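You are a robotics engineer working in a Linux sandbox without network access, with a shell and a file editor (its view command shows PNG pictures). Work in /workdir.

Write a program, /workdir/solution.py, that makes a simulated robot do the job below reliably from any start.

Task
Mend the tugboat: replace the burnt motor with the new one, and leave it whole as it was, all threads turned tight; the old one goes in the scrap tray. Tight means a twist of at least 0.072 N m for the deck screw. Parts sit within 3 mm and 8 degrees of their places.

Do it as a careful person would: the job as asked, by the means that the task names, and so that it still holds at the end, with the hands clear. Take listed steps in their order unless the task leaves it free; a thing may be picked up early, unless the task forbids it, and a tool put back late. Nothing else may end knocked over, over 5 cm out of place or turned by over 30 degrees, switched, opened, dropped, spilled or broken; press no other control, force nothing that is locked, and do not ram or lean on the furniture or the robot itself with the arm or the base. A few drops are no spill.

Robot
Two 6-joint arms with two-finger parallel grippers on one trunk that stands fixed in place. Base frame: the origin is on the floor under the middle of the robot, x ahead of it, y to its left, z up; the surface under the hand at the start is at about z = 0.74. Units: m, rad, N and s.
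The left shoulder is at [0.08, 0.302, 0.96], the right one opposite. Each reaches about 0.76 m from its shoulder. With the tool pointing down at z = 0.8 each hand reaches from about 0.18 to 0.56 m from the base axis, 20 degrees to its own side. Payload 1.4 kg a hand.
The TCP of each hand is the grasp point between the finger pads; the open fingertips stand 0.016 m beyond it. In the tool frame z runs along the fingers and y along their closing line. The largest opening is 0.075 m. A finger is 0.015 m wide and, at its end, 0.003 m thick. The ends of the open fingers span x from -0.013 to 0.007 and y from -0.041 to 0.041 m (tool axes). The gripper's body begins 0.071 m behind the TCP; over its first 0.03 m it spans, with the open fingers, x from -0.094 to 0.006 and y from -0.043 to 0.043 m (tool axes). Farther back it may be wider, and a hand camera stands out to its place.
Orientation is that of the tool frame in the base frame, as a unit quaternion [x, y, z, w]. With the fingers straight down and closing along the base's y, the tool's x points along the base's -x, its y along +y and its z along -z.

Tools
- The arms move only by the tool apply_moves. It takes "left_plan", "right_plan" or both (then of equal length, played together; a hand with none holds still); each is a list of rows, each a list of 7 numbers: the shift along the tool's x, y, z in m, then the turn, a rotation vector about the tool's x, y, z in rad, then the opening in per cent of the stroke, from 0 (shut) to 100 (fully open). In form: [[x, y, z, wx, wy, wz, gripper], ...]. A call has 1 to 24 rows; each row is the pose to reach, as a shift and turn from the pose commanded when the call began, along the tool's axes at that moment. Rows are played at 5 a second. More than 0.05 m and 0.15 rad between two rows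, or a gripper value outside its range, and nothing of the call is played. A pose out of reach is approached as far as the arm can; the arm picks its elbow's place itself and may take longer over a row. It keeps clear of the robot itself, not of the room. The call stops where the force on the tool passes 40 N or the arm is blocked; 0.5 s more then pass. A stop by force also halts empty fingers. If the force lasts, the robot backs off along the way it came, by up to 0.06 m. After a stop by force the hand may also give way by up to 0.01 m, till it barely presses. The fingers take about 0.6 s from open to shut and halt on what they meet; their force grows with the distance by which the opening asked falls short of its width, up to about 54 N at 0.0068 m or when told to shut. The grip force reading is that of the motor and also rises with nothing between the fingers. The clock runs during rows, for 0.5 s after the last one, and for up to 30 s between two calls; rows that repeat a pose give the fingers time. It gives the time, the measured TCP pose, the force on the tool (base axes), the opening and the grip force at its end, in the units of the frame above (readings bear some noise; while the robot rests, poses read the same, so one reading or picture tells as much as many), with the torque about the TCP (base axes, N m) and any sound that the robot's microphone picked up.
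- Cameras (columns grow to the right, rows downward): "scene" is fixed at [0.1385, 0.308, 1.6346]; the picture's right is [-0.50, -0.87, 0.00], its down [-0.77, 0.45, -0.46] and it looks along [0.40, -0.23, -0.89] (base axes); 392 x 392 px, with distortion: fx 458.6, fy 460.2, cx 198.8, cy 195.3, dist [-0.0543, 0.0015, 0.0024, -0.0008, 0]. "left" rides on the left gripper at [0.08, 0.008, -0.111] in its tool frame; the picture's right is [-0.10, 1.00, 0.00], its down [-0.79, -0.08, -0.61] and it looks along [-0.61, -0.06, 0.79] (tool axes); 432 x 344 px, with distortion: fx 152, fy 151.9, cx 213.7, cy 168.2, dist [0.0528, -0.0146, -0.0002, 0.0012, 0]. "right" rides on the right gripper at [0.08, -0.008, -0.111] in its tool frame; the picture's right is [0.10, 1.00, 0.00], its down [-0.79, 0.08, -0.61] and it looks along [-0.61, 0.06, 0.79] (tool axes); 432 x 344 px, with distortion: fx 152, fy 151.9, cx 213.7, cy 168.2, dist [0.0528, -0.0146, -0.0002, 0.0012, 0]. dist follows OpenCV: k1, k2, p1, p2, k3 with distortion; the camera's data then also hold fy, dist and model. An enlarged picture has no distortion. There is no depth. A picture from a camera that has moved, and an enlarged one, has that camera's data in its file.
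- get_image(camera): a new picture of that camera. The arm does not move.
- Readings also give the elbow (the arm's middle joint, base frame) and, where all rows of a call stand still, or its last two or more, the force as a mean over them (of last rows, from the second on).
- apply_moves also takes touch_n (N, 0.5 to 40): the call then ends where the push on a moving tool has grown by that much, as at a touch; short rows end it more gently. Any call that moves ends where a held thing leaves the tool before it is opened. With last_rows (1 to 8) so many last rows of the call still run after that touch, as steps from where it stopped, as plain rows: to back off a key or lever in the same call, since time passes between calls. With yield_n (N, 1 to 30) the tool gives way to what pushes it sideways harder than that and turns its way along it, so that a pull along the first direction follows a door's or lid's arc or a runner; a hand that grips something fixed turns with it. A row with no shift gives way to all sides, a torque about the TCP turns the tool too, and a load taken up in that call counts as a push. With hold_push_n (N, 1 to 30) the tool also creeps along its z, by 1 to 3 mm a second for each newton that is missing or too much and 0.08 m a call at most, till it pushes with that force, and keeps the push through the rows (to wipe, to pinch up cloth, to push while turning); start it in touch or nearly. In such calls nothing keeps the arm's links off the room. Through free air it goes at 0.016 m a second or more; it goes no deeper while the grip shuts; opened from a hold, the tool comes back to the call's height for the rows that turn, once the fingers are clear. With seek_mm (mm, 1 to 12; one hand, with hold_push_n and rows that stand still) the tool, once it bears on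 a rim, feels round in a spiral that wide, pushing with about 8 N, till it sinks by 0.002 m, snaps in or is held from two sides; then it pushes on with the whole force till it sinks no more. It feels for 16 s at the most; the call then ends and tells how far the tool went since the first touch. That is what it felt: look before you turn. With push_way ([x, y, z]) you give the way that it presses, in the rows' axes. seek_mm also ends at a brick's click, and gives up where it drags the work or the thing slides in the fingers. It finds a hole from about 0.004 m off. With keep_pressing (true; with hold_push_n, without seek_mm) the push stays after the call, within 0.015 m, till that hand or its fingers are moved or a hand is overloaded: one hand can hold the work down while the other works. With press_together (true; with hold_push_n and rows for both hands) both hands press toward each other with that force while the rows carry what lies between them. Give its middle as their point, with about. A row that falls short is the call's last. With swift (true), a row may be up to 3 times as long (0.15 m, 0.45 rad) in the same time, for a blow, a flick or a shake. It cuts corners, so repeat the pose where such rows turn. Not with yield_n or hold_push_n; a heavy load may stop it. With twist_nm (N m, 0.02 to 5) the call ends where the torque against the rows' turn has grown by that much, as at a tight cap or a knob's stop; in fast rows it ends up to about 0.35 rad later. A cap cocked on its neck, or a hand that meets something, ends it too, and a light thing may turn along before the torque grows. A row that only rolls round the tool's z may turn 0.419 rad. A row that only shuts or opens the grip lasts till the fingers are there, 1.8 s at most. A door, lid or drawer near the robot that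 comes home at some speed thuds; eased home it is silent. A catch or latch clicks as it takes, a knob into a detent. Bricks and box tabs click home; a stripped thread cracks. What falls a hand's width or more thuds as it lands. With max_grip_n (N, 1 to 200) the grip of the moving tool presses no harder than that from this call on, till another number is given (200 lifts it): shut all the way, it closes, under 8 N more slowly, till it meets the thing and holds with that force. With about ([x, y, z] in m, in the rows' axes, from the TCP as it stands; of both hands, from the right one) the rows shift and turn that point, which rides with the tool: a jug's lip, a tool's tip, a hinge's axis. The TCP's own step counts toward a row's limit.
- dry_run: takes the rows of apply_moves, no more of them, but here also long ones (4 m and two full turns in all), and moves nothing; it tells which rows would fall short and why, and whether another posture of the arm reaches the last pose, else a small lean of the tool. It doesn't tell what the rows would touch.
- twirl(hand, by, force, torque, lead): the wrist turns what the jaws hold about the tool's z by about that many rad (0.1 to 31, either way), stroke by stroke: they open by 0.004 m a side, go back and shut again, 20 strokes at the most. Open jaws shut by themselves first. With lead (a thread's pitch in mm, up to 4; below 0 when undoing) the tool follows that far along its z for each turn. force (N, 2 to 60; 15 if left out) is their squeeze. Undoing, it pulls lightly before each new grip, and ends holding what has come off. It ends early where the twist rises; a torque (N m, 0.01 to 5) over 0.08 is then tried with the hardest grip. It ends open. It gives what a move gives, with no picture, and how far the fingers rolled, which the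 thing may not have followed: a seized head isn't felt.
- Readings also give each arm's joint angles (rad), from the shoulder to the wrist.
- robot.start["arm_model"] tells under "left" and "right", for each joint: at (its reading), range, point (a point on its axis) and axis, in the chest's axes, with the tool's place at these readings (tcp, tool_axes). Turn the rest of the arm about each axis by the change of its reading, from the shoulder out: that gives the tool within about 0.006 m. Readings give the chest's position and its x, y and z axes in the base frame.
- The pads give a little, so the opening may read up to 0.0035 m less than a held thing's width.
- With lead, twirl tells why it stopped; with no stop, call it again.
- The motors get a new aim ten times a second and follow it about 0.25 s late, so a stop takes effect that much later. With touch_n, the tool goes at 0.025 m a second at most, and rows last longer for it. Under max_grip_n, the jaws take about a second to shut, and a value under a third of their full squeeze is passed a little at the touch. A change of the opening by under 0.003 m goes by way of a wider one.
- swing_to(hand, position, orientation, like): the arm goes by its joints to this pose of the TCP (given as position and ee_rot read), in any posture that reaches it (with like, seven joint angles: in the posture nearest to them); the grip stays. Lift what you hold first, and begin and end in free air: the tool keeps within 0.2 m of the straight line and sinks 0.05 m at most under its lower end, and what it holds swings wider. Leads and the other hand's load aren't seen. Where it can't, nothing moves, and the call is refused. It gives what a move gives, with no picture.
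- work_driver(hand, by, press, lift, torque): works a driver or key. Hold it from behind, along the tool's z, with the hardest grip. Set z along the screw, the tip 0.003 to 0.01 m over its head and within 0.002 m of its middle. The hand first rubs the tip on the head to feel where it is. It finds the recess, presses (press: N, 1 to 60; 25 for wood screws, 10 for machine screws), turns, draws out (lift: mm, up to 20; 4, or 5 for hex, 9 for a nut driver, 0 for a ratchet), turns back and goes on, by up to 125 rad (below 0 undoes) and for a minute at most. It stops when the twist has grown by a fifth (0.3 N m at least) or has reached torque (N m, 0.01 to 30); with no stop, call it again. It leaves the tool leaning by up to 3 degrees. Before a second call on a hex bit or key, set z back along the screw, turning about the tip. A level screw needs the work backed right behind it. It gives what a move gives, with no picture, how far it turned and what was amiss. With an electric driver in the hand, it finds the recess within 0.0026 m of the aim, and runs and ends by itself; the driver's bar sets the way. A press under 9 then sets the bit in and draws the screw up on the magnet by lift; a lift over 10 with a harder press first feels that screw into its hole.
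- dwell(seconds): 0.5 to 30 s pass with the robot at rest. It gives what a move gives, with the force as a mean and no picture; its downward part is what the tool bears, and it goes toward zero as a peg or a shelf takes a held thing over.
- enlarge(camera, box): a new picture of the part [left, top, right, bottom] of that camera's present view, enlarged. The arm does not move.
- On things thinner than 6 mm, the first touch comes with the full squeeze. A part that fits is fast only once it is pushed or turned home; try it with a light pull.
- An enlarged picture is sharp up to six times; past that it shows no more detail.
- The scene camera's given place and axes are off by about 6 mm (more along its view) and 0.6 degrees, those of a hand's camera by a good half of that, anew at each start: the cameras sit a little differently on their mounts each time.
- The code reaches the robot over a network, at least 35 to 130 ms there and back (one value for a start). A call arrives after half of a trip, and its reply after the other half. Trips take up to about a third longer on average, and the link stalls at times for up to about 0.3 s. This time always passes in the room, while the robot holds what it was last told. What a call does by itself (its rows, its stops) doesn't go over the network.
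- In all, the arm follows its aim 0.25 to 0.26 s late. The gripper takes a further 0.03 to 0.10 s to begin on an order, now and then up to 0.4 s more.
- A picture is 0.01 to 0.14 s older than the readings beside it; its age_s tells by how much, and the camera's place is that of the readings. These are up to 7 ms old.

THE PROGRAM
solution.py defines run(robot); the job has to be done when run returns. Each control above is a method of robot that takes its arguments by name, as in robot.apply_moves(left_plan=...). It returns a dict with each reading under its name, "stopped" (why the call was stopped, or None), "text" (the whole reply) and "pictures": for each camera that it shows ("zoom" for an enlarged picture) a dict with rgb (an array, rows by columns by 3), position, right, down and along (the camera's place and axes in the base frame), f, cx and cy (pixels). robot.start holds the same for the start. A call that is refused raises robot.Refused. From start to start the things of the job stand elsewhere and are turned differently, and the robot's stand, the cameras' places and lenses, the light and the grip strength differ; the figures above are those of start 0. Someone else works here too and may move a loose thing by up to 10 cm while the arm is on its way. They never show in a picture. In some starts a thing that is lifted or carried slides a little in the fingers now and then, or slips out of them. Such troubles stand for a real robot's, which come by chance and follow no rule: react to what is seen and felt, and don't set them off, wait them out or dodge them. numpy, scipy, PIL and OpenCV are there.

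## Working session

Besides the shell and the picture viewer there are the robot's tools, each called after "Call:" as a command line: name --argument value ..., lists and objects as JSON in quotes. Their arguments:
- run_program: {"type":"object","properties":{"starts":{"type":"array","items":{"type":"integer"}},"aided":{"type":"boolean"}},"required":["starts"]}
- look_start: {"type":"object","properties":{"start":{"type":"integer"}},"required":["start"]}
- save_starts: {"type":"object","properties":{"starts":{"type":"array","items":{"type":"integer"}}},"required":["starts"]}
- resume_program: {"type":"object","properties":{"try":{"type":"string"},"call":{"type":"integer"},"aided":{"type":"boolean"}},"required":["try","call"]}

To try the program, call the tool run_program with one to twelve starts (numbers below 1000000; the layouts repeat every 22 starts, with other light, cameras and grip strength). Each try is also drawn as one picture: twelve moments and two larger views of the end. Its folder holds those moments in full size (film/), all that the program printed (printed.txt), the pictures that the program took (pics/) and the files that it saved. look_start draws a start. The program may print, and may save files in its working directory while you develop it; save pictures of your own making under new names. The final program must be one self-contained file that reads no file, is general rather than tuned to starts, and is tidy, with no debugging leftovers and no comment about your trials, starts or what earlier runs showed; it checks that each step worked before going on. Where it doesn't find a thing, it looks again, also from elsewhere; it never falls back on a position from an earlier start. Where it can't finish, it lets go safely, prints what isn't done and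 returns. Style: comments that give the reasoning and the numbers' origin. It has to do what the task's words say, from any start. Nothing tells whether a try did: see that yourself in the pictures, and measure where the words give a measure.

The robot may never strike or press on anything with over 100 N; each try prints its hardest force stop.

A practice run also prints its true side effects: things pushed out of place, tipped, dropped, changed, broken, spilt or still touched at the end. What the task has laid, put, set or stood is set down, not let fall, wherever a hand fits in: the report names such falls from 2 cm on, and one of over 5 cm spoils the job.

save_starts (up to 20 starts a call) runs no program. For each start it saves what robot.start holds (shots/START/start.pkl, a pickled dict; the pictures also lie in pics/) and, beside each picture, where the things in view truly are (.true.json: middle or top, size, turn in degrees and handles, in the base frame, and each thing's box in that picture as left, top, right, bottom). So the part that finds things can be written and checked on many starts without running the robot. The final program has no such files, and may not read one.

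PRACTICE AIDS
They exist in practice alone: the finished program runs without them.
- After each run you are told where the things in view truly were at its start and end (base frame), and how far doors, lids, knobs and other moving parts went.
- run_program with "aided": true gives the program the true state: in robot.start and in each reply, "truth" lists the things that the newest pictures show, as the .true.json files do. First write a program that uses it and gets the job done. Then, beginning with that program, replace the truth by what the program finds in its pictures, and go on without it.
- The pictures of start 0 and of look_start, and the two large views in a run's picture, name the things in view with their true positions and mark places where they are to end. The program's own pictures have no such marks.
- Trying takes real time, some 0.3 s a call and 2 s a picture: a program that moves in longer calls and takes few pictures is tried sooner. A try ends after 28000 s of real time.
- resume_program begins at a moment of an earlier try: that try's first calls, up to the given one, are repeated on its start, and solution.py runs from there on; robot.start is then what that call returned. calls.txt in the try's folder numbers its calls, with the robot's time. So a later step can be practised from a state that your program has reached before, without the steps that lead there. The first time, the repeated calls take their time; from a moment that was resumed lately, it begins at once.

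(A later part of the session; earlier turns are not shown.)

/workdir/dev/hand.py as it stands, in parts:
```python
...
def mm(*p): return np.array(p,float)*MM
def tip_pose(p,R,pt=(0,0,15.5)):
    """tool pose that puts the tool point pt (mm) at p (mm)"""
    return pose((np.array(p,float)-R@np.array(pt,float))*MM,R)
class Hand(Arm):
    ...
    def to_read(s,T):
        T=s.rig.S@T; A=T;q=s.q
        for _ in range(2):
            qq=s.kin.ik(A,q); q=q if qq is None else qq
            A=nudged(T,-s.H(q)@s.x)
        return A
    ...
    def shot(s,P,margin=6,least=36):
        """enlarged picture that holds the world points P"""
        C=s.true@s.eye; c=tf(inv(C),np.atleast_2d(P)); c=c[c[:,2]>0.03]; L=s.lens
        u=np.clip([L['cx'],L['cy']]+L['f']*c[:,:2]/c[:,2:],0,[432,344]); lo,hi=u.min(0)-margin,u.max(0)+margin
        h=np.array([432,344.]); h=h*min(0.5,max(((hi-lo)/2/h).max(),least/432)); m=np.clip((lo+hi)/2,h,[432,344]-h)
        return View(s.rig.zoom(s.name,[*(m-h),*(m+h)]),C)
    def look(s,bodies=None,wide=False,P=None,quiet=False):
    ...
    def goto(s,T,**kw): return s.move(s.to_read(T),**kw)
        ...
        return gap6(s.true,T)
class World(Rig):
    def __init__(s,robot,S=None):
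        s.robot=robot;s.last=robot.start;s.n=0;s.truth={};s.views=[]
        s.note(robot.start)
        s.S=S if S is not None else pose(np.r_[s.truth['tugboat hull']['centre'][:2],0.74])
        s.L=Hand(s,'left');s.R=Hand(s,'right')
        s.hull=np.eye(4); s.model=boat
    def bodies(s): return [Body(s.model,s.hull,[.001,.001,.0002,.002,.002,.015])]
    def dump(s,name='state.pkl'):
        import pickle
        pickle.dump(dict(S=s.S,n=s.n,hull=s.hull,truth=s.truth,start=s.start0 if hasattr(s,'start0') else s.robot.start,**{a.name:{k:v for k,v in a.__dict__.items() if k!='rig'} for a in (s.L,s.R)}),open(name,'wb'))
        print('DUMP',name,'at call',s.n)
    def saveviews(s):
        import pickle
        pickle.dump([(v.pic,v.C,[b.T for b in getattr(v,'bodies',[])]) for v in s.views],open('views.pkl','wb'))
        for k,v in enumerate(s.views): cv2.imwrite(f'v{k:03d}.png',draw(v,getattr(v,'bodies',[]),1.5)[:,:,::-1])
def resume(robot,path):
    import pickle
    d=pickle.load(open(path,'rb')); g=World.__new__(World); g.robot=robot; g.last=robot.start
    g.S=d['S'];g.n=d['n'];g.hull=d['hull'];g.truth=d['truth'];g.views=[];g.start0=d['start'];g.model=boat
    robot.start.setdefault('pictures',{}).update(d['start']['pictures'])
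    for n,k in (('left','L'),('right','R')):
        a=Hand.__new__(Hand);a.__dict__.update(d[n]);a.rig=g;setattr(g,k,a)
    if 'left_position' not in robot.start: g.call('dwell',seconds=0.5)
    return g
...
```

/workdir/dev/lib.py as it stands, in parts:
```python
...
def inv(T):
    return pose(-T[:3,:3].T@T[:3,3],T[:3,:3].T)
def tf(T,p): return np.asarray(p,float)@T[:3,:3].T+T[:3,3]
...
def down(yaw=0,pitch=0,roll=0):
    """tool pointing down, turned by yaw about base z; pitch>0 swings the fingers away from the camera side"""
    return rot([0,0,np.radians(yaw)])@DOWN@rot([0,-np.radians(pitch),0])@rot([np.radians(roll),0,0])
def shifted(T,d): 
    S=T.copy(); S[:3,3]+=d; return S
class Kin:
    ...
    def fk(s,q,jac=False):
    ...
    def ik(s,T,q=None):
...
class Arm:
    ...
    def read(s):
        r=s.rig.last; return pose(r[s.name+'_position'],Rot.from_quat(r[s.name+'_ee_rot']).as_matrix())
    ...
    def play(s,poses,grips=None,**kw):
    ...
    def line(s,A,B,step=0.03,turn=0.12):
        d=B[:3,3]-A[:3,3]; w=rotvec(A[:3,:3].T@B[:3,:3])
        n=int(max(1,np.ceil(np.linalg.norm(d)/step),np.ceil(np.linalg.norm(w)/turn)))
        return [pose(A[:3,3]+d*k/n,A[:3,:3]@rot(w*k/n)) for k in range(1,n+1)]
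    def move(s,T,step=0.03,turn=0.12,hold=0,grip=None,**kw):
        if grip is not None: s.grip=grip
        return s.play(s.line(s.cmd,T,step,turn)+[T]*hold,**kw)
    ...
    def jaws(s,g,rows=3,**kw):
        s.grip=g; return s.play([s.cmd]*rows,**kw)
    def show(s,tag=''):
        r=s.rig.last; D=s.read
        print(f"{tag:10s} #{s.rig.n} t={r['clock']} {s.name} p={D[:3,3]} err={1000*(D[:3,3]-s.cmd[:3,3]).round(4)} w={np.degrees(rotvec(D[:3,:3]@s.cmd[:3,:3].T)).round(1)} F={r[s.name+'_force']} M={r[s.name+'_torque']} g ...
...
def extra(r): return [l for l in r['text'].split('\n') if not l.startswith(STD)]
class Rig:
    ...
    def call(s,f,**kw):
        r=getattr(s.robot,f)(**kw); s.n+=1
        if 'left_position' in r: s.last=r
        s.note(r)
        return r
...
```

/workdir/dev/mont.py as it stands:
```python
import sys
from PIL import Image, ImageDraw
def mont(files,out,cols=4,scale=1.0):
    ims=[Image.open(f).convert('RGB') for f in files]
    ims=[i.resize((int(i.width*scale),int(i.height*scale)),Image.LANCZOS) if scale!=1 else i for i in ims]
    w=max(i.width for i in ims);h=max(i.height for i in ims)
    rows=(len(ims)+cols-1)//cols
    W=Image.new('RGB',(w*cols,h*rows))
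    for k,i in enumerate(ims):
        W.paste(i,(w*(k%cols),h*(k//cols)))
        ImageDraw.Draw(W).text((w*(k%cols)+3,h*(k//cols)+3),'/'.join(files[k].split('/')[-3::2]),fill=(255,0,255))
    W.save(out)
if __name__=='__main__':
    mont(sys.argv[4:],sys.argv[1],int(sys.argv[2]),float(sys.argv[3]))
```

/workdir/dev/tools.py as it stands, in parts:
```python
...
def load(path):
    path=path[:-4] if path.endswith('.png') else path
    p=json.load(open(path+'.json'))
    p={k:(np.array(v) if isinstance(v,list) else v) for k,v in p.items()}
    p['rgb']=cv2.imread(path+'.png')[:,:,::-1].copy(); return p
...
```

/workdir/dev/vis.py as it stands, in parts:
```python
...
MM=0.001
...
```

View /workdir/dev/m0.png

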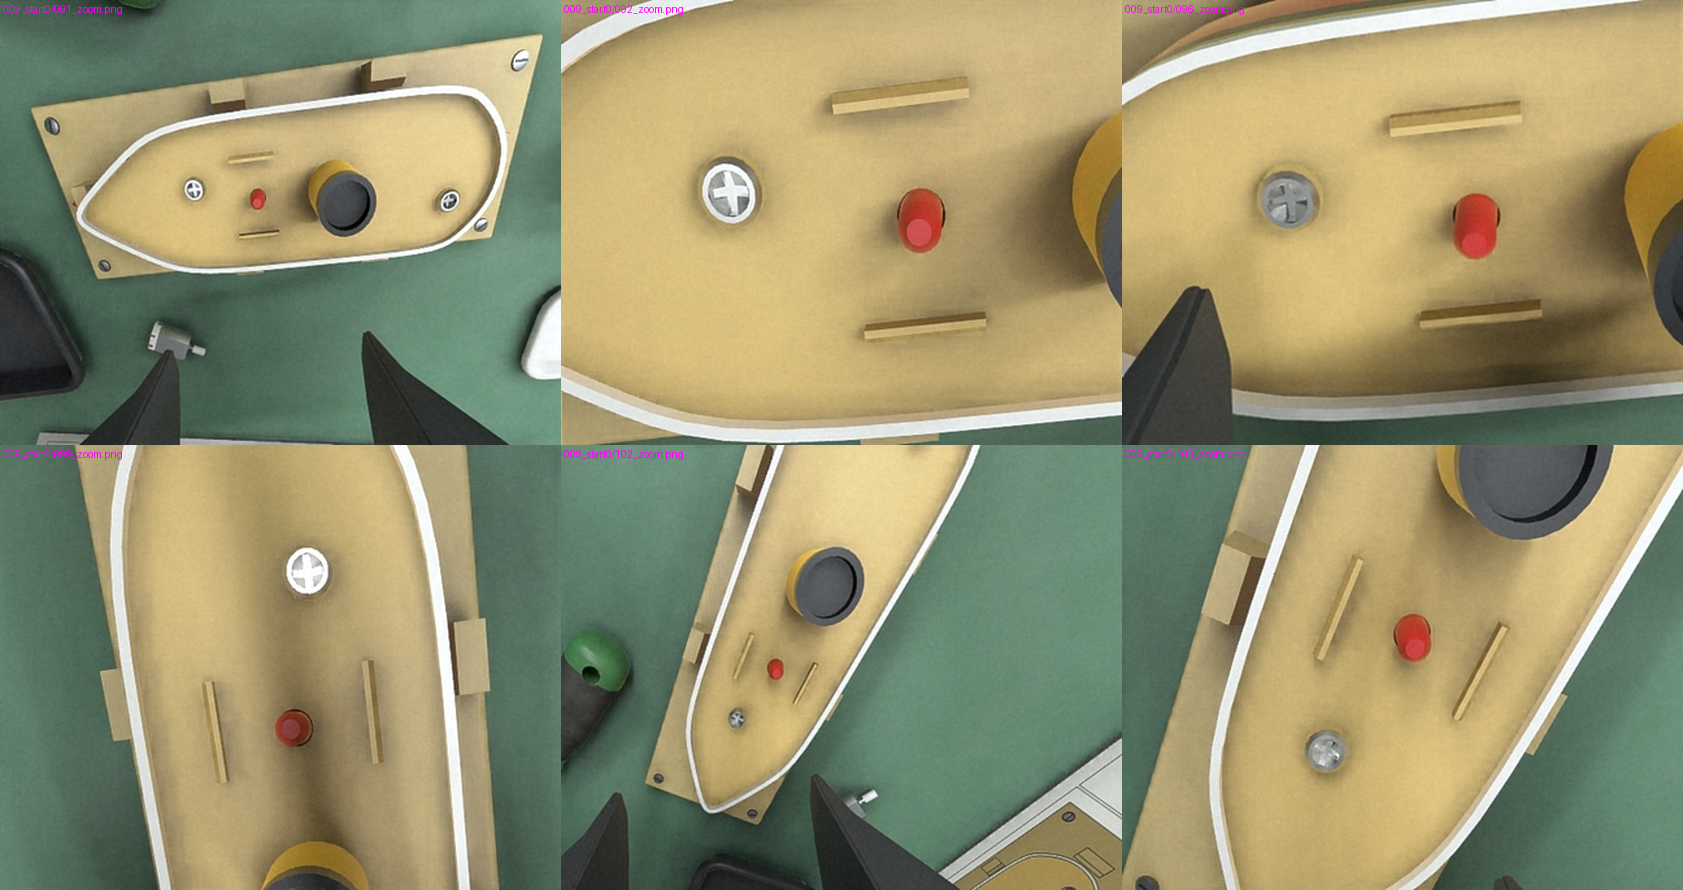

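```bash
cd /workdir && python3 - <<'E'
import re
s=open('dev/hand.py').read()
s=s.replace('''class World(Rig):''','''    def ease(s,T,amp=0.015,n=12,lead=True,**kw):
        """go to T (stand frame) and shake out the stiction"""
        A=s.to_read(T); q=s.kin.ik(A,s.q); sg=np.array([1,1,-1,1,1,1])
        P=(s.line(s.cmd,A) if lead else [])+[A@inv(s.kin.fk(q))@s.kin.fk(q+sg*amp*(1-i/n)*(-1)**(i//3)) for i in range(n)]+[A]*3
        return s.play(P,**kw)
    def tip(s,pt=(0,0,15.5)): return tf(s.true,np.array(pt)*MM)/MM
class World(Rig):''')
s=s.replace('''    def saveviews(s):''','''    def where(s,*names):
        for t in s.lastpic.get('truth') or []:
            if 'centre' in t and any(n in t['name'] for n in names): print('   T',t['name'],(tf(inv(s.S),t['centre'])/MM).round(1),'yaw',t['yaw'],'tilt',t['tilt'],(np.array(t['foot_top_z'])*1000-740).round(1))
    def saveviews(s):''')
open('dev/hand.py','w').write(s)
E
cat > solution.py <<'E'
import sys; sys.path.insert(0,'/workdir/dev')
from hand import *
def run(robot):
    g=resume(robot,'/workdir/runs/009_start0/s.pkl'); g.model=deck; L,R=g.L,g.R
    L.cmd=L.read; R.cmd=R.read
    print(L.tip(),R.tip(),L.q)
    R.move(shifted(R.cmd,[-0.03,-0.08,0.03]))
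    s=np.array([-5.4,-35.2])
    L.goto(tip_pose((*s,110),down(-60)),grip=20)
    L.goto(tip_pose((*s,75),down(0)))
    L.look(); g.where('screw','hull')
    L.ease(tip_pose((*s,66),down(0))); v=L.look(); print(L.tip())
    L.shot([mm(*s,55)],20)
    L.ease(tip_pose((*s,62),down(0)),amp=0.01); L.look(); print(L.tip())
    L.shot([mm(*s,55)],20)
    g.dump('s.pkl')
    for z in (58,56,55,54,53.5):
        L.goto(tip_pose((*s,z),down(0)),hold=3); print(z,L.tip(),L.force)
    L.shot([mm(*s,55)],20)
    L.jaws(0,rows=8,max_grip_n=20); L.show('grip'); print(L.tip())
    L.shot([mm(*s,55)],20); L.look()
    g.saveviews()
E
```

```text
(no output)
```

Call:
resume_program --try "009_start0" --call 86 --aided true

```text
start 0: the program ran to its end; ended at 126 s after 19 calls; force stops 0; side effects: tug screw is still touched; picture: runs/011_start0/film.png
truly, at the start (base frame, m): tugboat hull middle [0.415, 0.176, 0.775], turned -90.0 degrees; new motor middle [0.506, 0.098, 0.748], turned 62.0 degrees; boat deck middle [0.415, 0.176, 0.805], turned -90.0 degrees; wheelhouse middle [0.415, 0.154, 0.808], turned -90.0 degrees; scrap tray top [0.48, -0.028, 0.744], turned -88.0 degrees; cross screwdriver middle [0.303, 0.042, 0.755], turned -109.0 degrees; screw tray middle [0.525, 0.38, 0.746], turned -90.0 degrees; scrap tray middle [0.48, -0.028, 0.752], turned -88.0 degrees; tugboat leaflet middle [0.707, 0.152, 0.873], turned -99.0 degrees
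truly, at the end (base frame, m): tugboat hull middle [0.416, 0.176, 0.776], turned -90.0 degrees; new motor middle [0.506, 0.098, 0.748], turned 62.0 degrees; boat deck middle [0.416, 0.176, 0.805], turned -90.0 degrees; deck screw middle [0.425, 0.246, 0.789], turned -90.0 degrees; deck screw middle [0.409, 0.141, 0.789], turned -90.0 degrees; wheelhouse middle [0.42, 0.361, 0.756], turned -89.0 degrees; scrap tray top [0.48, -0.028, 0.744], turned -88.0 degrees; cross screwdriver middle [0.303, 0.042, 0.755], turned -109.0 degrees; scrap tray middle [0.48, -0.028, 0.752], turned -88.0 degrees; screw tray middle [0.525, 0.38, 0.746], turned -90.0 degrees; tugboat leaflet middle [0.707, 0.152, 0.873], turned -99.0 degrees
[ -6.3589 -54.5671  96.3279] [-124.6211 -213.2582  168.4035] [ 0.501  0.782  1.264  1.19   1.485 -0.665]
  look #90 left ['116/167', '158/176'] innov (-0.4 -2.4 0.9 | 0.1 -0.1 0.2) (0.1 -0.6 0.0 | -0.0 -0.0 -0.8)
   T tugboat hull [ 0. -1. 35.] yaw -91.0 tilt 0 [ 8. 63.]
   T deck screw [10. 69. 49.] yaw -91.0 tilt 0 [44. 55.]
   T deck screw [ -6. -36.  49.] yaw -91.0 tilt 0 [44. 55.]
   T cross screwdriver [-112. -134.   15.] yaw -109.0 tilt 0 [ 0. 31.]
   T screw tray [110. 204.   6.] yaw -90.0 tilt 0 [ 0. 12.]
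  look #92 left ['106/168', '157/176'] innov (-0.0 0.8 -0.2 | 0.2 0.1 -0.3) (0.1 -0.6 0.0 | 0.0 0.0 -0.8)
[ -2.6427 -33.8966  67.3274]
  look #95 left ['108/168', '153/176'] innov (0.1 0.2 -0.2 | -0.0 0.0 -0.1) (0.2 -0.5 0.0 | -0.0 -0.0 -0.8)
[ -3.5695 -34.6393  63.7324]
DUMP s.pkl at call 96
58 [ -4.0677 -34.8496  60.8196] [-2.7  1.9  1.5]
56 [ -3.7915 -34.4403  59.118 ] [-2.8  1.   2.8]
55 [ -3.2662 -34.9602  58.2298] [-2.5  0.4  2.5]
54 [ -3.4557 -34.4348  57.309 ] [-1.   0.5  2.7]
53.5 [ -3.5867 -34.4334  56.0008] [-4.3  1.1  2.3]
grip       #103 t=126.0 left p=[0.4123 0.1429 0.8094] err=[2.6 0.  0.7] w=[-0.2 -0.6 -0.4] F=[-7.5, 2.9, 0.4] M=[0.02, -0.03, 0.01] gap=0.0076 ff=36.2 []
[ -2.6292 -35.2433  54.3269]
  look #105 left ['112/167', '150/176'] innov (-0.2 -0.5 0.4 | 0.1 0.1 -0.1) (0.4 0.4 0.0 | 0.0 0.0 -0.5)
```

```bash
cd /workdir && ls runs/011_start0/pics; cat runs/011_start0/calls.txt | tail -22; python3 dev/mont.py dev/m0.png 3 1.3 $(ls runs/011_start0/pics/*zoom.png | tail -6)
```

```text
105_zoom.json
105_zoom.png
110_zoom.json
110_zoom.png
112_zoom.json
112_zoom.png
113_zoom.json
113_zoom.png
116_zoom.json
116_zoom.png
117_zoom.json
117_zoom.png
124_zoom.json
124_zoom.png
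126_zoom.json
126_zoom.png
127_zoom.json
127_zoom.png
84 102.5 s apply_moves
85 102.6 s enlarge
86 102.8 s enlarge
87 104.2 s apply_moves
88 105.6 s apply_moves
89 108.0 s apply_moves
90 108.1 s enlarge
91 112.0 s apply_moves
92 112.0 s enlarge
93 112.2 s enlarge
94 116.0 s apply_moves
95 116.1 s enlarge
96 116.2 s enlarge
97 117.6 s apply_moves
98 119.0 s apply_moves
99 120.5 s apply_moves
100 121.9 s apply_moves
101 123.2 s apply_moves
102 123.3 s enlarge
103 126.0 s apply_moves
104 126.0 s enlarge
105 126.1 s enlarge
```

View /workdir/dev/m0.png

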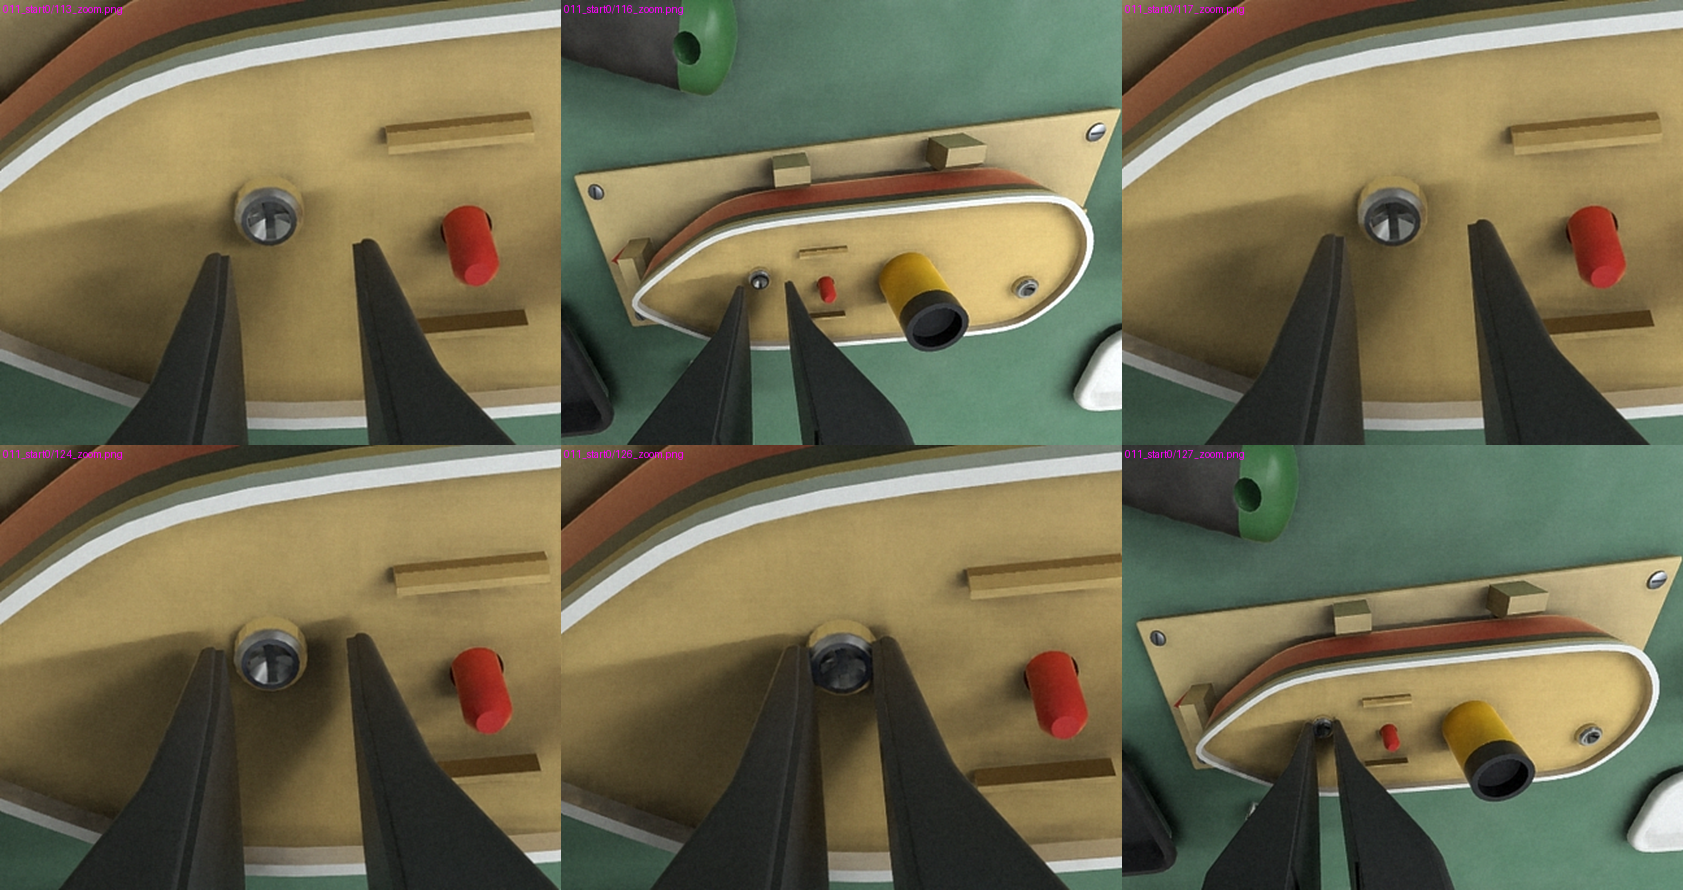

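```bash
cd /workdir && cat > solution.py <<'E'
import sys; sys.path.insert(0,'/workdir/dev')
from hand import *
def run(robot):
    g=resume(robot,'/workdir/runs/011_start0/s.pkl'); g.model=deck; L,R=g.L,g.R; g.n=103
    L.cmd=L.read; L.grip=0
    s=np.array([-5.4,-35.2])
    for by in (-1,-2,-3.14,-6.28,-6.28):
        r=g.call('twirl',hand='left',by=by,force=30,lead=-0.7); L.cmd=L.read; L.show('twirl'); print(L.tip(),L.q)
        L.shot([mm(*s,55)],20); g.where('deck screw','hull')
E
```

```text
(no output)
```

Call:
resume_program --try "011_start0" --call 103 --aided true

```text
start 0: the program ran to its end; ended at 226 s after 10 calls; force stops 0; side effects: tug screw is still touched; picture: runs/012_start0/film.png
truly, at the start (base frame, m): tugboat hull middle [0.415, 0.176, 0.775], turned -90.0 degrees; new motor middle [0.506, 0.098, 0.748], turned 62.0 degrees; boat deck middle [0.415, 0.176, 0.805], turned -90.0 degrees; wheelhouse middle [0.415, 0.154, 0.808], turned -90.0 degrees; scrap tray top [0.48, -0.028, 0.744], turned -88.0 degrees; cross screwdriver middle [0.303, 0.042, 0.755], turned -109.0 degrees; screw tray middle [0.525, 0.38, 0.746], turned -90.0 degrees; scrap tray middle [0.48, -0.028, 0.752], turned -88.0 degrees; tugboat leaflet middle [0.707, 0.152, 0.873], turned -99.0 degrees
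truly, at the end (base frame, m): tugboat hull middle [0.416, 0.177, 0.776], turned -88.0 degrees; new motor middle [0.506, 0.098, 0.748], turned 62.0 degrees; boat deck middle [0.416, 0.177, 0.805], turned -88.0 degrees; deck screw middle [0.422, 0.247, 0.789], turned -88.0 degrees; deck screw middle [0.411, 0.141, 0.79], turned -27.0 degrees; wheelhouse middle [0.42, 0.361, 0.756], turned -89.0 degrees; scrap tray top [0.48, -0.028, 0.744], turned -88.0 degrees; cross screwdriver middle [0.303, 0.042, 0.755], turned -109.0 degrees; scrap tray middle [0.48, -0.028, 0.752], turned -88.0 degrees; screw tray middle [0.525, 0.38, 0.746], turned -90.0 degrees; tugboat leaflet middle [0.707, 0.152, 0.873], turned -99.0 degrees
twirl      #104 t=131.8 left p=[0.4093 0.1428 0.8086] err=[0. 0. 0.] w=[0. 0. 0.] F=[5.5, -2.7, -1.3] M=[-0.04, 0.04, -0.03] gap=0.0149 ff=0.1 ['fingers rolled: -0.995', 'strokes: 1']
[ -3.5316 -33.6921  53.1218] [0.3   0.649 1.674 0.84  1.538 1.236]
   T tugboat hull [ 1.  0. 35.] yaw -90.0 tilt 0 [ 8. 63.]
   T deck screw [10. 70. 49.] yaw -90.0 tilt 0 [44. 55.]
   T deck screw [ -6. -36.  50.] yaw -37.0 tilt 0 [44. 55.]
twirl      #106 t=157.3 left p=[0.4064 0.1416 0.8076] err=[0. 0. 0.] w=[0. 0. 0.] F=[6.8, -2.1, 0.4] M=[0.06, -0.03, -0.16] gap=0.0079 ff=26.3 ['fingers rolled: -0.14', 'strokes: 3', 'stopped: the arm has no room for the strokes']
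[ -5.9909 -32.9886  52.823 ] [0.307 0.536 1.866 0.764 1.527 2.033]
   T tugboat hull [ 0.  0. 36.] yaw -89.0 tilt 0 [ 8. 63.]
   T deck screw [ 8. 70. 49.] yaw -89.0 tilt 0 [44. 55.]
   T deck screw [ -6. -36.  50.] yaw -30.0 tilt 0 [44. 55.]
twirl      #108 t=180.2 left p=[0.4077 0.143  0.8077] err=[0. 0. 0.] w=[0. 0. 0.] F=[-0.7, 0.5, 0.5] M=[-0.05, -0.05, -0.19] gap=0.0079 ff=38.9 ['fingers rolled: -0.052', 'strokes: 3', 'stopped: the arm has no room for the strokes']
[ -4.6295 -31.6444  52.9421] [0.3   0.534 1.869 0.757 1.522 2.033]
   T tugboat hull [ 1.  1. 36.] yaw -88.0 tilt 0 [ 8. 63.]
   T deck screw [ 8. 71. 49.] yaw -88.0 tilt 0 [44. 55.]
   T deck screw [ -4. -35.  50.] yaw -29.0 tilt 0 [44. 55.]
twirl      #110 t=202.9 left p=[0.4077 0.1434 0.8079] err=[0. 0. 0.] w=[0. 0. 0.] F=[-0.7, -1.4, 0.0] M=[0.08, -0.05, -0.17] gap=0.0079 ff=42.0 ['fingers rolled: -0.052', 'strokes: 3', 'stopped: the arm has no room for the strokes']
[ -4.7035 -31.4412  53.0651] [0.291 0.531 1.878 0.747 1.504 2.033]
   T tugboat hull [ 1.  1. 36.] yaw -88.0 tilt 0 [ 8. 64.]
   T deck screw [ 8. 71. 49.] yaw -88.0 tilt 0 [44. 55.]
   T deck screw [ -4. -35.  50.] yaw -28.0 tilt 0 [45. 56.]
twirl      #112 t=225.5 left p=[0.4073 0.1445 0.8079] err=[0. 0. 0.] w=[0. 0. 0.] F=[1.3, -0.7, -0.4] M=[-0.02, -0.05, -0.18] gap=0.0076 ff=43.1 ['fingers rolled: -0.052', 'strokes: 3', 'stopped: the arm has no room for the strokes']
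[ -5.1704 -30.5875  52.9681] [0.279 0.527 1.892 0.735 1.484 2.033]
   T tugboat hull [ 1.  1. 36.] yaw -88.0 tilt 0 [ 8. 63.]
   T deck screw [ 7. 71. 49.] yaw -88.0 tilt 0 [44. 55.]
   T deck screw [ -4. -35.  50.] yaw -27.0 tilt 0 [44. 55.]
```

```bash
cd /workdir && cat > solution.py <<'E'
import sys; sys.path.insert(0,'/workdir/dev')
from hand import *
def arc(L,s,z0,z1,y0,y1,pitch=0,pt=(0,0,15.5),step=8.):
    n=int(np.ceil(abs(y1-y0)/step))
    return [L.to_read(tip_pose((*s,z0+(z1-z0)*k/n),down(y0+(y1-y0)*k/n,pitch),pt)) for k in range(1,n+1)]
def run(robot):
    g=resume(robot,'/workdir/runs/011_start0/s.pkl'); g.model=deck; L,R=g.L,g.R
    s=np.array([-5.4,-35.2]); y0,y1=-84,36
    L.play(arc(L,s,62,62,0,y1)); L.look()
    L.play(arc(L,s,62,62,y1,y0)); L.look()
    z=53.3
    for k in range(26):
        L.ease(tip_pose((*s,z),down(y0)),amp=0.008,n=6); a=L.tip()
        L.jaws(0,rows=5,max_grip_n=200 if k==0 else 25); b=L.tip(); gap=L.gap
        L.play(arc(L,s,z,z+0.2,y0,y1)); c=L.tip(); gap2=L.gap; F=L.force; M=g.last['left_torque'][2]; ex=extra(g.last)
        L.jaws(20,rows=2)
        L.shot([mm(*s,55)],20)
        t=[t for t in g.lastpic['truth'] if t['name']=='deck screw' and t['centre'][1]<0.176]
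        print(k,g.n,g.last['clock'],a.round(1),b.round(1),gap,c.round(1),gap2,F,M,ex,[(t['yaw'],t['tilt'],t['foot_top_z'][1]) for t in t])
        if t: z=53.3+max(0,t[0]['foot_top_z'][1]*1000-795-1.5)
        L.play(arc(L,s,z,z,y1,y0))
        if k%4==3: L.look(quiet=True)
    g.dump('s.pkl')
E
```

```text
(no output)
```

Call:
resume_program --try "011_start0" --call 96 --aided true

```text
start 0: the program ran to its end; ended at 472 s after 166 calls; force stops 0; side effects: none; picture: runs/013_start0/film.png
truly, at the start (base frame, m): tugboat hull middle [0.415, 0.176, 0.775], turned -90.0 degrees; new motor middle [0.506, 0.098, 0.748], turned 62.0 degrees; boat deck middle [0.415, 0.176, 0.805], turned -90.0 degrees; wheelhouse middle [0.415, 0.154, 0.808], turned -90.0 degrees; scrap tray top [0.48, -0.028, 0.744], turned -88.0 degrees; cross screwdriver middle [0.303, 0.042, 0.755], turned -109.0 degrees; screw tray middle [0.525, 0.38, 0.746], turned -90.0 degrees; scrap tray middle [0.48, -0.028, 0.752], turned -88.0 degrees; tugboat leaflet middle [0.707, 0.152, 0.873], turned -99.0 degrees
truly, at the end (base frame, m): tugboat hull middle [0.416, 0.175, 0.775], turned -88.0 degrees; new motor middle [0.506, 0.098, 0.748], turned 62.0 degrees; boat deck middle [0.416, 0.175, 0.805], turned -88.0 degrees; deck screw middle [0.422, 0.245, 0.789], turned -88.0 degrees; deck screw middle [0.399, 0.125, 0.795], turned 153.0 degrees; wheelhouse middle [0.42, 0.361, 0.756], turned -89.0 degrees; scrap tray top [0.48, -0.028, 0.744], turned -88.0 degrees; cross screwdriver middle [0.303, 0.042, 0.755], turned -109.0 degrees; scrap tray middle [0.48, -0.028, 0.752], turned -88.0 degrees; screw tray middle [0.525, 0.38, 0.746], turned -90.0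 degrees; tugboat leaflet middle [0.707, 0.152, 0.873], turned -99.0 degrees

7 148 226.8 [ -4.3 -32.7  54.7] [ -4.3 -32.7  54.7] 0.0079 [ -5.  -35.3  54.7] 0.0079 [ 7.4 -2.  -1.7] -0.04 [] [(141.0, 0, 0.797)]
8 155 240.9 [ -4.9 -32.7  54.3] [ -4.3 -32.7  54.3] 0.0079 [ -4.9 -34.7  54.4] 0.0079 [ 7.  -3.6 -1.2] -0.06 [] [(-101.0, 0, 0.797)]
9 161 254.1 [ -4.9 -33.4  54.8] [ -3.9 -34.8  56. ] 0.0079 [ -4.9 -34.8  54.7] 0.0079 [ 6.4 -3.1 -1.2] -0.03 [] [(17.0, 0, 0.798)]
10 167 267.3 [ -4.3 -34.4  55.8] [ -3.7 -35.5  56.5] 0.0079 [ -4.2 -34.2  55.9] 0.0076 [ 6.7 -1.3  0.6] -0.07 [] [(136.0, 0, 0.798)]
11 173 280.7 [ -5.  -34.9  54.7] [ -4.2 -36.6  56.4] 0.0076 [ -4.4 -33.8  56.5] 0.0076 [ 5.9 -0.9 -0.4] -0.05 [] [(-106.0, 0, 0.798)]
12 180 294.7 [ -4.8 -34.3  55.3] [ -4.8 -34.   55.2] 0.0079 [ -5.  -34.2  54.8] 0.0079 [ 7.9 -2.5 -2.1] -0.03 [] [(13.0, 0, 0.798)]
13 186 308.1 [ -4.6 -33.7  54.7] [ -3.8 -35.7  56.3] 0.0079 [ -4.5 -34.2  55.8] 0.0079 [ 7.6 -2.  -2.1] -0.05 [] [(132.0, 0, 0.799)]
14 192 321.1 [ -4.3 -34.1  56.9] [ -3.3 -34.6  58. ] 0.0076 [ -4.  -34.4  58.1] 0.0076 [ 5.9 -0.5  0.4] -0.07 [] [(-116.0, 0, 0.799)]
15 198 334.7 [ -4.5 -33.7  56.3] [ -4.2 -33.6  56.3] 0.0079 [ -5.7 -33.5  58.5] 0.0079 [ 5.7 -0.8  3.2] -0.05 [] [(2.0, 0, 0.802)]
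16 205 348.0 [ -5.6 -34.4  59.5] [ -4.3 -32.3  60. ] 0.0 [ -5.9 -31.   58.4] 0.0 [ 7.4 -2.8 -2.9] -0.02 [] [(133.0, 69, 0.802)]
17 211 361.2 [ -4.5 -34.   60.1] [ -5.1 -33.4  59.9] 0.0007 [ -6.3 -31.8  59.7] 0.0007 [ 6.8 -2.  -1.7] -0.05 [] [(133.0, 69, 0.802)]
18 217 374.4 [ -5.2 -33.3  59.5] [ -5.1 -33.2  59.4] 0.0 [ -6.5 -32.   58.3] 0.0 [ 8.  -2.4 -2. ] -0.07 [] [(133.0, 69, 0.802)]
19 223 387.8 [ -5.  -33.1  60.3] [ -4.9 -33.   60.4] 0.0 [ -5.8 -31.8  59.7] 0.0 [ 7.4 -2.5 -1.6] -0.03 [] [(133.0, 69, 0.802)]
20 230 401.3 [ -4.7 -32.4  59.6] [ -4.8 -32.7  59.6] 0.0 [ -6.1 -31.7  59.1] 0.0 [ 8.  -3.7 -2.3] -0.05 [] [(145.0, 69, 0.802)]
21 236 414.5 [ -4.7 -32.5  60.3] [ -4.7 -32.9  60.6] 0.0 [ -6.4 -31.1  59. ] 0.0 [ 7.3 -2.8 -0.7] -0.03 [] [(148.0, 69, 0.802)]
22 242 427.8 [ -4.9 -32.6  59.5] [ -5.  -32.7  59.6] 0.0 [ -5.9 -32.2  59.5] 0.0 [ 6.8 -2.8 -2.4] -0.04 [] [(152.0, 69, 0.802)]
23 248 441.2 [ -5.  -34.1  59. ] [ -5. -34.  59.] 0.0 [ -6.1 -31.5  58.3] 0.0 [ 6.9 -2.7 -1.7] -0.06 [] [(152.0, 69, 0.802)]
24 255 454.5 [ -4.7 -32.3  59.3] [ -4.7 -32.3  59.4] 0.0 [ -6.2 -31.8  58. ] 0.0 [ 6.9 -2.5 -1.5] -0.02 [] [(153.0, 69, 0.802)]
25 261 467.7 [ -4.8 -34.5  59.6] [ -3.4 -35.5  60.7] 0.0 [ -5.  -32.2  58.5] 0.0 [ 7.5 -3.6 -0.9] -0.05 [] [(153.0, 69, 0.802)]
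DUMP s.pkl at call 262
```

```bash
cd /workdir && head -12 runs/013_start0/printed.txt; ls runs/013_start0/pics/*zoom.png | wc -l;  python3 dev/mont.py dev/m0.png 4 1 $(ls runs/013_start0/pics/*zoom.png | sed -n '3p;8p;12p;15p;18p;19p;20p;21p;22p;23p;24p;26p')
```

```text
  look #98 left ['108/168', '127/172'] innov (0.1 -0.2 -0.2 | -0.1 0.4 0.3) (0.3 -0.5 -0.0 | -0.0 -0.0 -0.7)
  look #100 left ['53/122', '125/147'] innov (-0.0 1.7 0.0 | -0.1 0.1 0.8) (-1.8 -0.1 -0.1 | 0.0 0.0 0.7)
0 105 131.9 [ -4.3 -34.1  55.4] [ -4.6 -34.4  55.4] 0.0076 [ -4.7 -35.2  55.1] 0.0076 [ 6.4 -1.8  0.4] -0.03 [] [(31.0, 0, 0.795)]
1 111 145.4 [ -5.4 -34.3  53.9] [ -5.  -34.2  54.1] 0.0073 [ -5.5 -35.2  54.1] 0.0073 [ 6.5 -2.1 -1.4] -0.04 [] [(149.0, 0, 0.795)]
2 117 158.9 [ -4.9 -33.3  54.8] [ -5.2 -34.6  54.4] 0.0076 [ -4.1 -35.1  54.5] 0.0076 [ 4.9 -1.7 -2.3] -0.04 [] [(-91.0, 0, 0.796)]
3 123 172.6 [ -3.1 -34.2  54.3] [ -4.7 -34.8  53.9] 0.0079 [ -4.5 -34.4  54.3] 0.0079 [ 7.  -2.8 -3.2] -0.06 [] [(28.0, 0, 0.796)]
4 130 186.6 [ -5.1 -32.7  53.3] [ -4.8 -32.7  53.3] 0.0079 [ -5.2 -35.   53.8] 0.0079 [ 7.3 -3.3 -1.1] -0.06 [] [(146.0, 0, 0.796)]
5 136 200.0 [ -5.2 -33.2  54.4] [ -5.2 -33.3  54.3] 0.0079 [ -5.3 -35.   54.5] 0.0079 [ 6.2 -3.3 -1.2] -0.04 [] [(-96.0, 0, 0.797)]
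6 142 213.4 [ -4.4 -33.1  54.5] [ -4.2 -33.4  54.6] 0.0079 [ -4.9 -35.2  54.3] 0.0079 [ 7.6 -2.4 -1.2] -0.01 [] [(23.0, 0, 0.797)]
7 148 226.8 [ -4.3 -32.7  54.7] [ -4.3 -32.7  54.7] 0.0079 [ -5.  -35.3  54.7] 0.0079 [ 7.4 -2.  -1.7] -0.04 [] [(141.0, 0, 0.797)]
8 155 240.9 [ -4.9 -32.7  54.3] [ -4.3 -32.7  54.3] 0.0079 [ -4.9 -34.7  54.4] 0.0079 [ 7.  -3.6 -1.2] -0.06 [] [(-101.0, 0, 0.797)]
9 161 254.1 [ -4.9 -33.4  54.8] [ -3.9 -34.8  56. ] 0.0079 [ -4.9 -34.8  54.7] 0.0079 [ 6.4 -3.1 -1.2] -0.03 [] [(17.0, 0, 0.798)]
35
```

View /workdir/dev/m0.png

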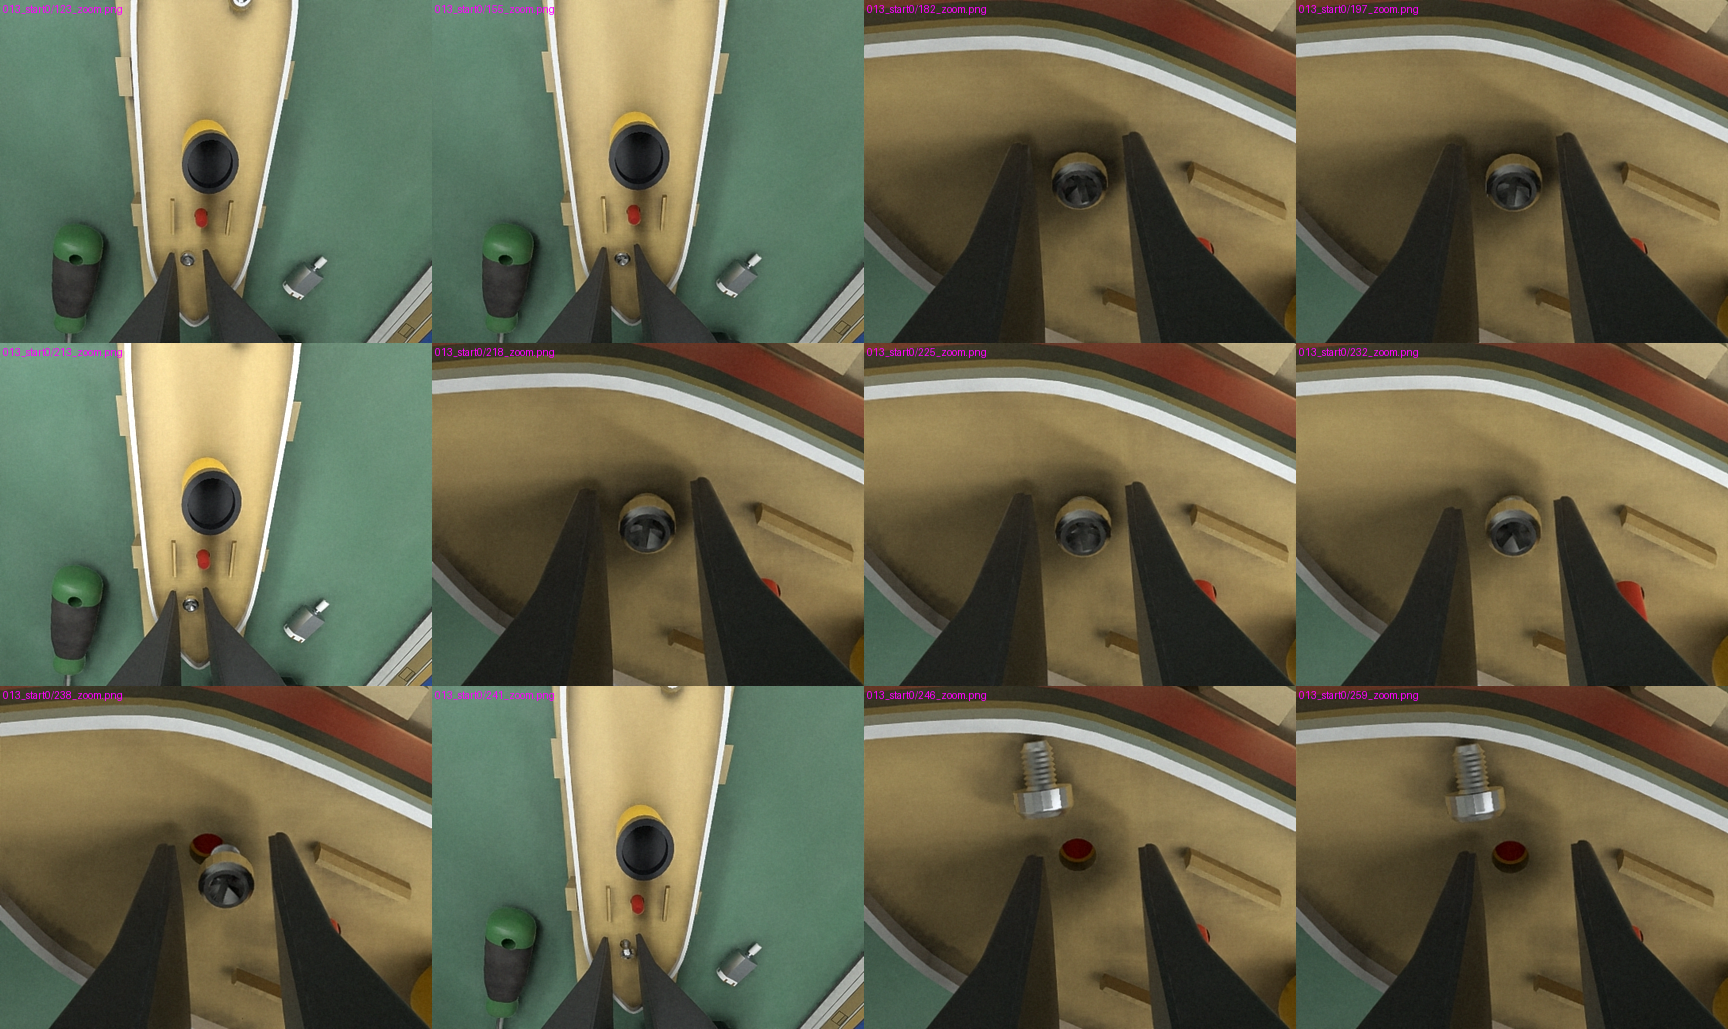

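```bash
cd /workdir && python3 - <<'E'
s=open('dev/hand.py').read()
s=s.replace('''    def where(s,*names):''','''    def snap(s):
        import copy
        return dict(S=s.S,n=s.n,hull=s.hull.copy(),truth=dict(s.truth),extra=copy.deepcopy(getattr(s,'extra',{})),**{a.name:{k:(v if k in('kin','lens') else copy.deepcopy(v)) for k,v in a.__dict__.items() if k!='rig'} for a in (s.L,s.R)})
    def call(s,f,**kw):
        if hasattr(s,'R'): s.__dict__.setdefault('snaps',{})[s.n]=s.snap()
        return super().call(f,**kw)
    def end(s):
        import pickle
        s.snaps[s.n]=s.snap(); s.snaps['start']=getattr(s,'start0',s.robot.start); pickle.dump(s.snaps,open('snaps.pkl','wb')); print('END at call',s.n); s.saveviews()
    def where(s,*names):''')
s=s.replace('''def resume(robot,path):
    import pickle
    d=pickle.load(open(path,'rb'));''','''def resume(robot,path,n=None):
    import pickle
    if n is None: d=pickle.load(open(path,'rb'))
    else: D=pickle.load(open(f'/workdir/runs/{path}/snaps.pkl','rb')); d=dict(D[n],start=D['start'])
    pass;''')
s+='''
def arc(L,s,z0,z1,y0,y1,pitch=0,pt=(0,0,15.5),step=8.):
    n=int(np.ceil(abs(y1-y0)/step))
    return [L.to_read(tip_pose((*s,z0+(z1-z0)*k/n),down(y0+(y1-y0)*k/n,pitch),pt)) for k in range(1,n+1)]
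def screws(g): return sorted([((tf(inv(g.S),t['centre'])/MM).round(0).tolist(),t['yaw'],t['tilt']) for t in g.lastpic['truth'] if t['name']=='deck screw'],key=lambda a:a[0][1])
'''
open('dev/hand.py','w').write(s)
E
cat > solution.py <<'E'
import sys; sys.path.insert(0,'/workdir/dev')
from hand import *
def run(robot):
    g=resume(robot,'/workdir/runs/011_start0/s.pkl'); g.model=deck; L,R=g.L,g.R
    try:
      for s0,y0,y1,pitch in (((9,70),-30,90,20),((-5,-35),-40,80,20)):
        pt=(3,0,15.5); s=np.array(s0,float)
        L.goto(shifted(L.true,[0,0,0.04]))
        L.goto(tip_pose((*s,105),down(y0,pitch),pt))
        L.play(arc(L,s,105,62,y0,y1,pitch,pt)); L.look()
        L.play(arc(L,s,62,62,y1,y0,pitch,pt)); v=L.look()
        for k in range(16):
            s=tf(v.bodies[1].T,mm(*s0,55))[:2]/MM
            z=53.3+k*0.15
            L.ease(tip_pose((*s,z),down(y0,pitch),pt),amp=0.008,n=6); a=L.tip(pt)
            L.jaws(0,rows=5,max_grip_n=25); b=L.tip(pt); gap=L.gap
            L.play(arc(L,s,z,z-(2 if k==15 else 0),y0,y1,pitch,pt)); c=L.tip(pt); gap2=L.gap; F=L.force; M=g.last['left_torque'][2]; ex=extra(g.last)
            if k>13: L.shot([mm(*s,55)],20)
            L.jaws(20,rows=2)
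            L.shot([mm(*s,55)],20)
            print(k,g.n,(a-[*s,0]).round(1),(b-[*s,0]).round(1),gap,(c-[*s,0]).round(1),gap2,F,M,ex,screws(g)[int(s0[1]>0)::2])
            if k==15: break
            L.play(arc(L,s,z,z,y1,y0,pitch,pt))
            if k%4==2: v=L.look(quiet=True)
      L.goto(shifted(L.true,[0,0,0.04])); L.look(); print(screws(g))
    finally: g.end()
E
```

```text
(no output)
```

Call:
resume_program --try "011_start0" --call 96 --aided true

```text
start 0: the program crashed; ended at 349 s after 112 calls; force stops 0; side effects: none; picture: runs/014_start0/film.png
truly, at the start (base frame, m): tugboat hull middle [0.415, 0.176, 0.775], turned -90.0 degrees; new motor middle [0.506, 0.098, 0.748], turned 62.0 degrees; boat deck middle [0.415, 0.176, 0.805], turned -90.0 degrees; wheelhouse middle [0.415, 0.154, 0.808], turned -90.0 degrees; scrap tray top [0.48, -0.028, 0.744], turned -88.0 degrees; cross screwdriver middle [0.303, 0.042, 0.755], turned -109.0 degrees; screw tray middle [0.525, 0.38, 0.746], turned -90.0 degrees; scrap tray middle [0.48, -0.028, 0.752], turned -88.0 degrees; tugboat leaflet middle [0.707, 0.152, 0.873], turned -99.0 degrees
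truly, at the end (base frame, m): tugboat hull middle [0.414, 0.175, 0.775], turned -92.0 degrees; new motor middle [0.506, 0.098, 0.748], turned 62.0 degrees; boat deck middle [0.414, 0.175, 0.805], turned -92.0 degrees; deck screw middle [0.425, 0.245, 0.793], turned 15.0 degrees; deck screw middle [0.407, 0.14, 0.789], turned -92.0 degrees; wheelhouse middle [0.42, 0.361, 0.756], turned -89.0 degrees; scrap tray top [0.48, -0.028, 0.744], turned -88.0 degrees; cross screwdriver middle [0.303, 0.042, 0.755], turned -109.0 degrees; scrap tray middle [0.48, -0.028, 0.752], turned -88.0 degrees; screw tray middle [0.525, 0.38, 0.746], turned -90.0 degrees; tugboat leaflet middle [0.707, 0.152, 0.873], turned -99.0 degrees
 56.7] [ 3.1 -1.6 56.4] 0.0073 [-0.1  1.9 56.4] 0.0073 [-7.8  1.8  0.7] -0.08 [] [([11.0, 69.0, 51.0], -96.0, 0)]
6 144 [ 5.   0.3 57.4] [ 3.3 -0.3 56.4] 0.0076 [-0.5  1.3 56.6] 0.0076 [-7.5  2.4 -0.3] -0.03 [] [([10.0, 69.0, 51.0], 23.0, 0)]
7 151 [ 2.4  0.5 55.5] [ 1.   0.6 55.1] 0.0076 [ 0.4  1.  55.8] 0.0076 [-6.8  2.6 -0.7] -0.07 [] [([11.0, 70.0, 52.0], 141.0, 0)]
8 157 [ 4.2  0.5 56.9] [ 2.8 -0.8 56.4] 0.0076 [ 0.3  1.2 57. ] 0.0076 [-6.9  2.  -0.3] -0.04 [] [([10.0, 69.0, 52.0], -101.0, 0)]
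9 163 [ 3.6  0.3 56.5] [ 3.1 -0.4 56.5] 0.0079 [ 0.1  1.  57.4] 0.0079 [-7.5  3.  -0.2] -0.05 [] [([11.0, 70.0, 52.0], 17.0, 0)]
10 169 [ 0.9  0.2 55. ] [ 0.9  0.4 55.4] 0.0079 [ 0.3 -0.  57. ] 0.0079 [-7.6  1.6  0.1] -0.02 [] [([10.0, 71.0, 52.0], 136.0, 0)]
11 176 [ 5.1 -0.5 58. ] [ 2.9 -2.4 56.9] 0.0079 [-0.   1.7 57.4] 0.0079 [-7.4  2.1  0.8] -0.06 [] [([11.0, 71.0, 53.0], -105.0, 0)]
12 182 [ 3.5  0.5 56.6] [ 2.5 -0.8 56.6] 0.0079 [-0.1  0.9 57.8] 0.0079 [-7.9  1.1 -0.3] -0.04 [] [([10.0, 71.0, 53.0], 14.0, 0)]
13 188 [ 5.   0.5 58.1] [ 3.3 -1.7 57.3] 0.0079 [-0.3  1.9 57.7] 0.0079 [-7.7  1.6  0. ] -0.05 [] [([10.0, 71.0, 53.0], 132.0, 0)]
14 195 [ 5.4  0.1 58.1] [ 4.2 -1.8 58.1] 0.0076 [-0.2  1.7 57.9] 0.0076 [-7.6  2.4  1.9] -0.05 [] [([10.0, 70.0, 53.0], -112.0, 0)]
15 203 [ 4.9 -0.7 57.5] [ 3.4 -2.2 56.9] 0.0076 [ 0.5  2.1 56.7] 0.0076 [-6.9  2.1  2.7] -0.05 [] [([11.0, 69.0, 53.0], 8.0, 0)]
  look #207 left ['97/160', '123/176'] innov (2.6 1.2 0.4 | -0.4 0.1 1.2) (-0.6 -0.6 -0.1 | 0.0 0.0 -1.6)
END at call 207
Traceback (most recent call last):
  File "solution.py", line 11, in run
    L.play(arc(L,s,62,62,y1,y0,pitch,pt)); v=L.look()
    ~~~~~~^^^^^^^^^^^^^^^^^^^^^^^^^^^^^^^
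  File "/workdir/dev/lib.py", line 70, in play
    r=s.rig.call('apply_moves',**{s.name+'_plan':rows},**kw); s.grip=g[-1]
  File "/workdir/dev/hand.py", line 110, in call
    return super().call(f,**kw)
           ~~~~~~~~~~~~^^^^^^^^
  File "/workdir/dev/lib.py", line 102, in call
    r=getattr(s.robot,f)(**kw); s.n+=1
Refused: row 1 steps farther than a row can; nothing moved
```

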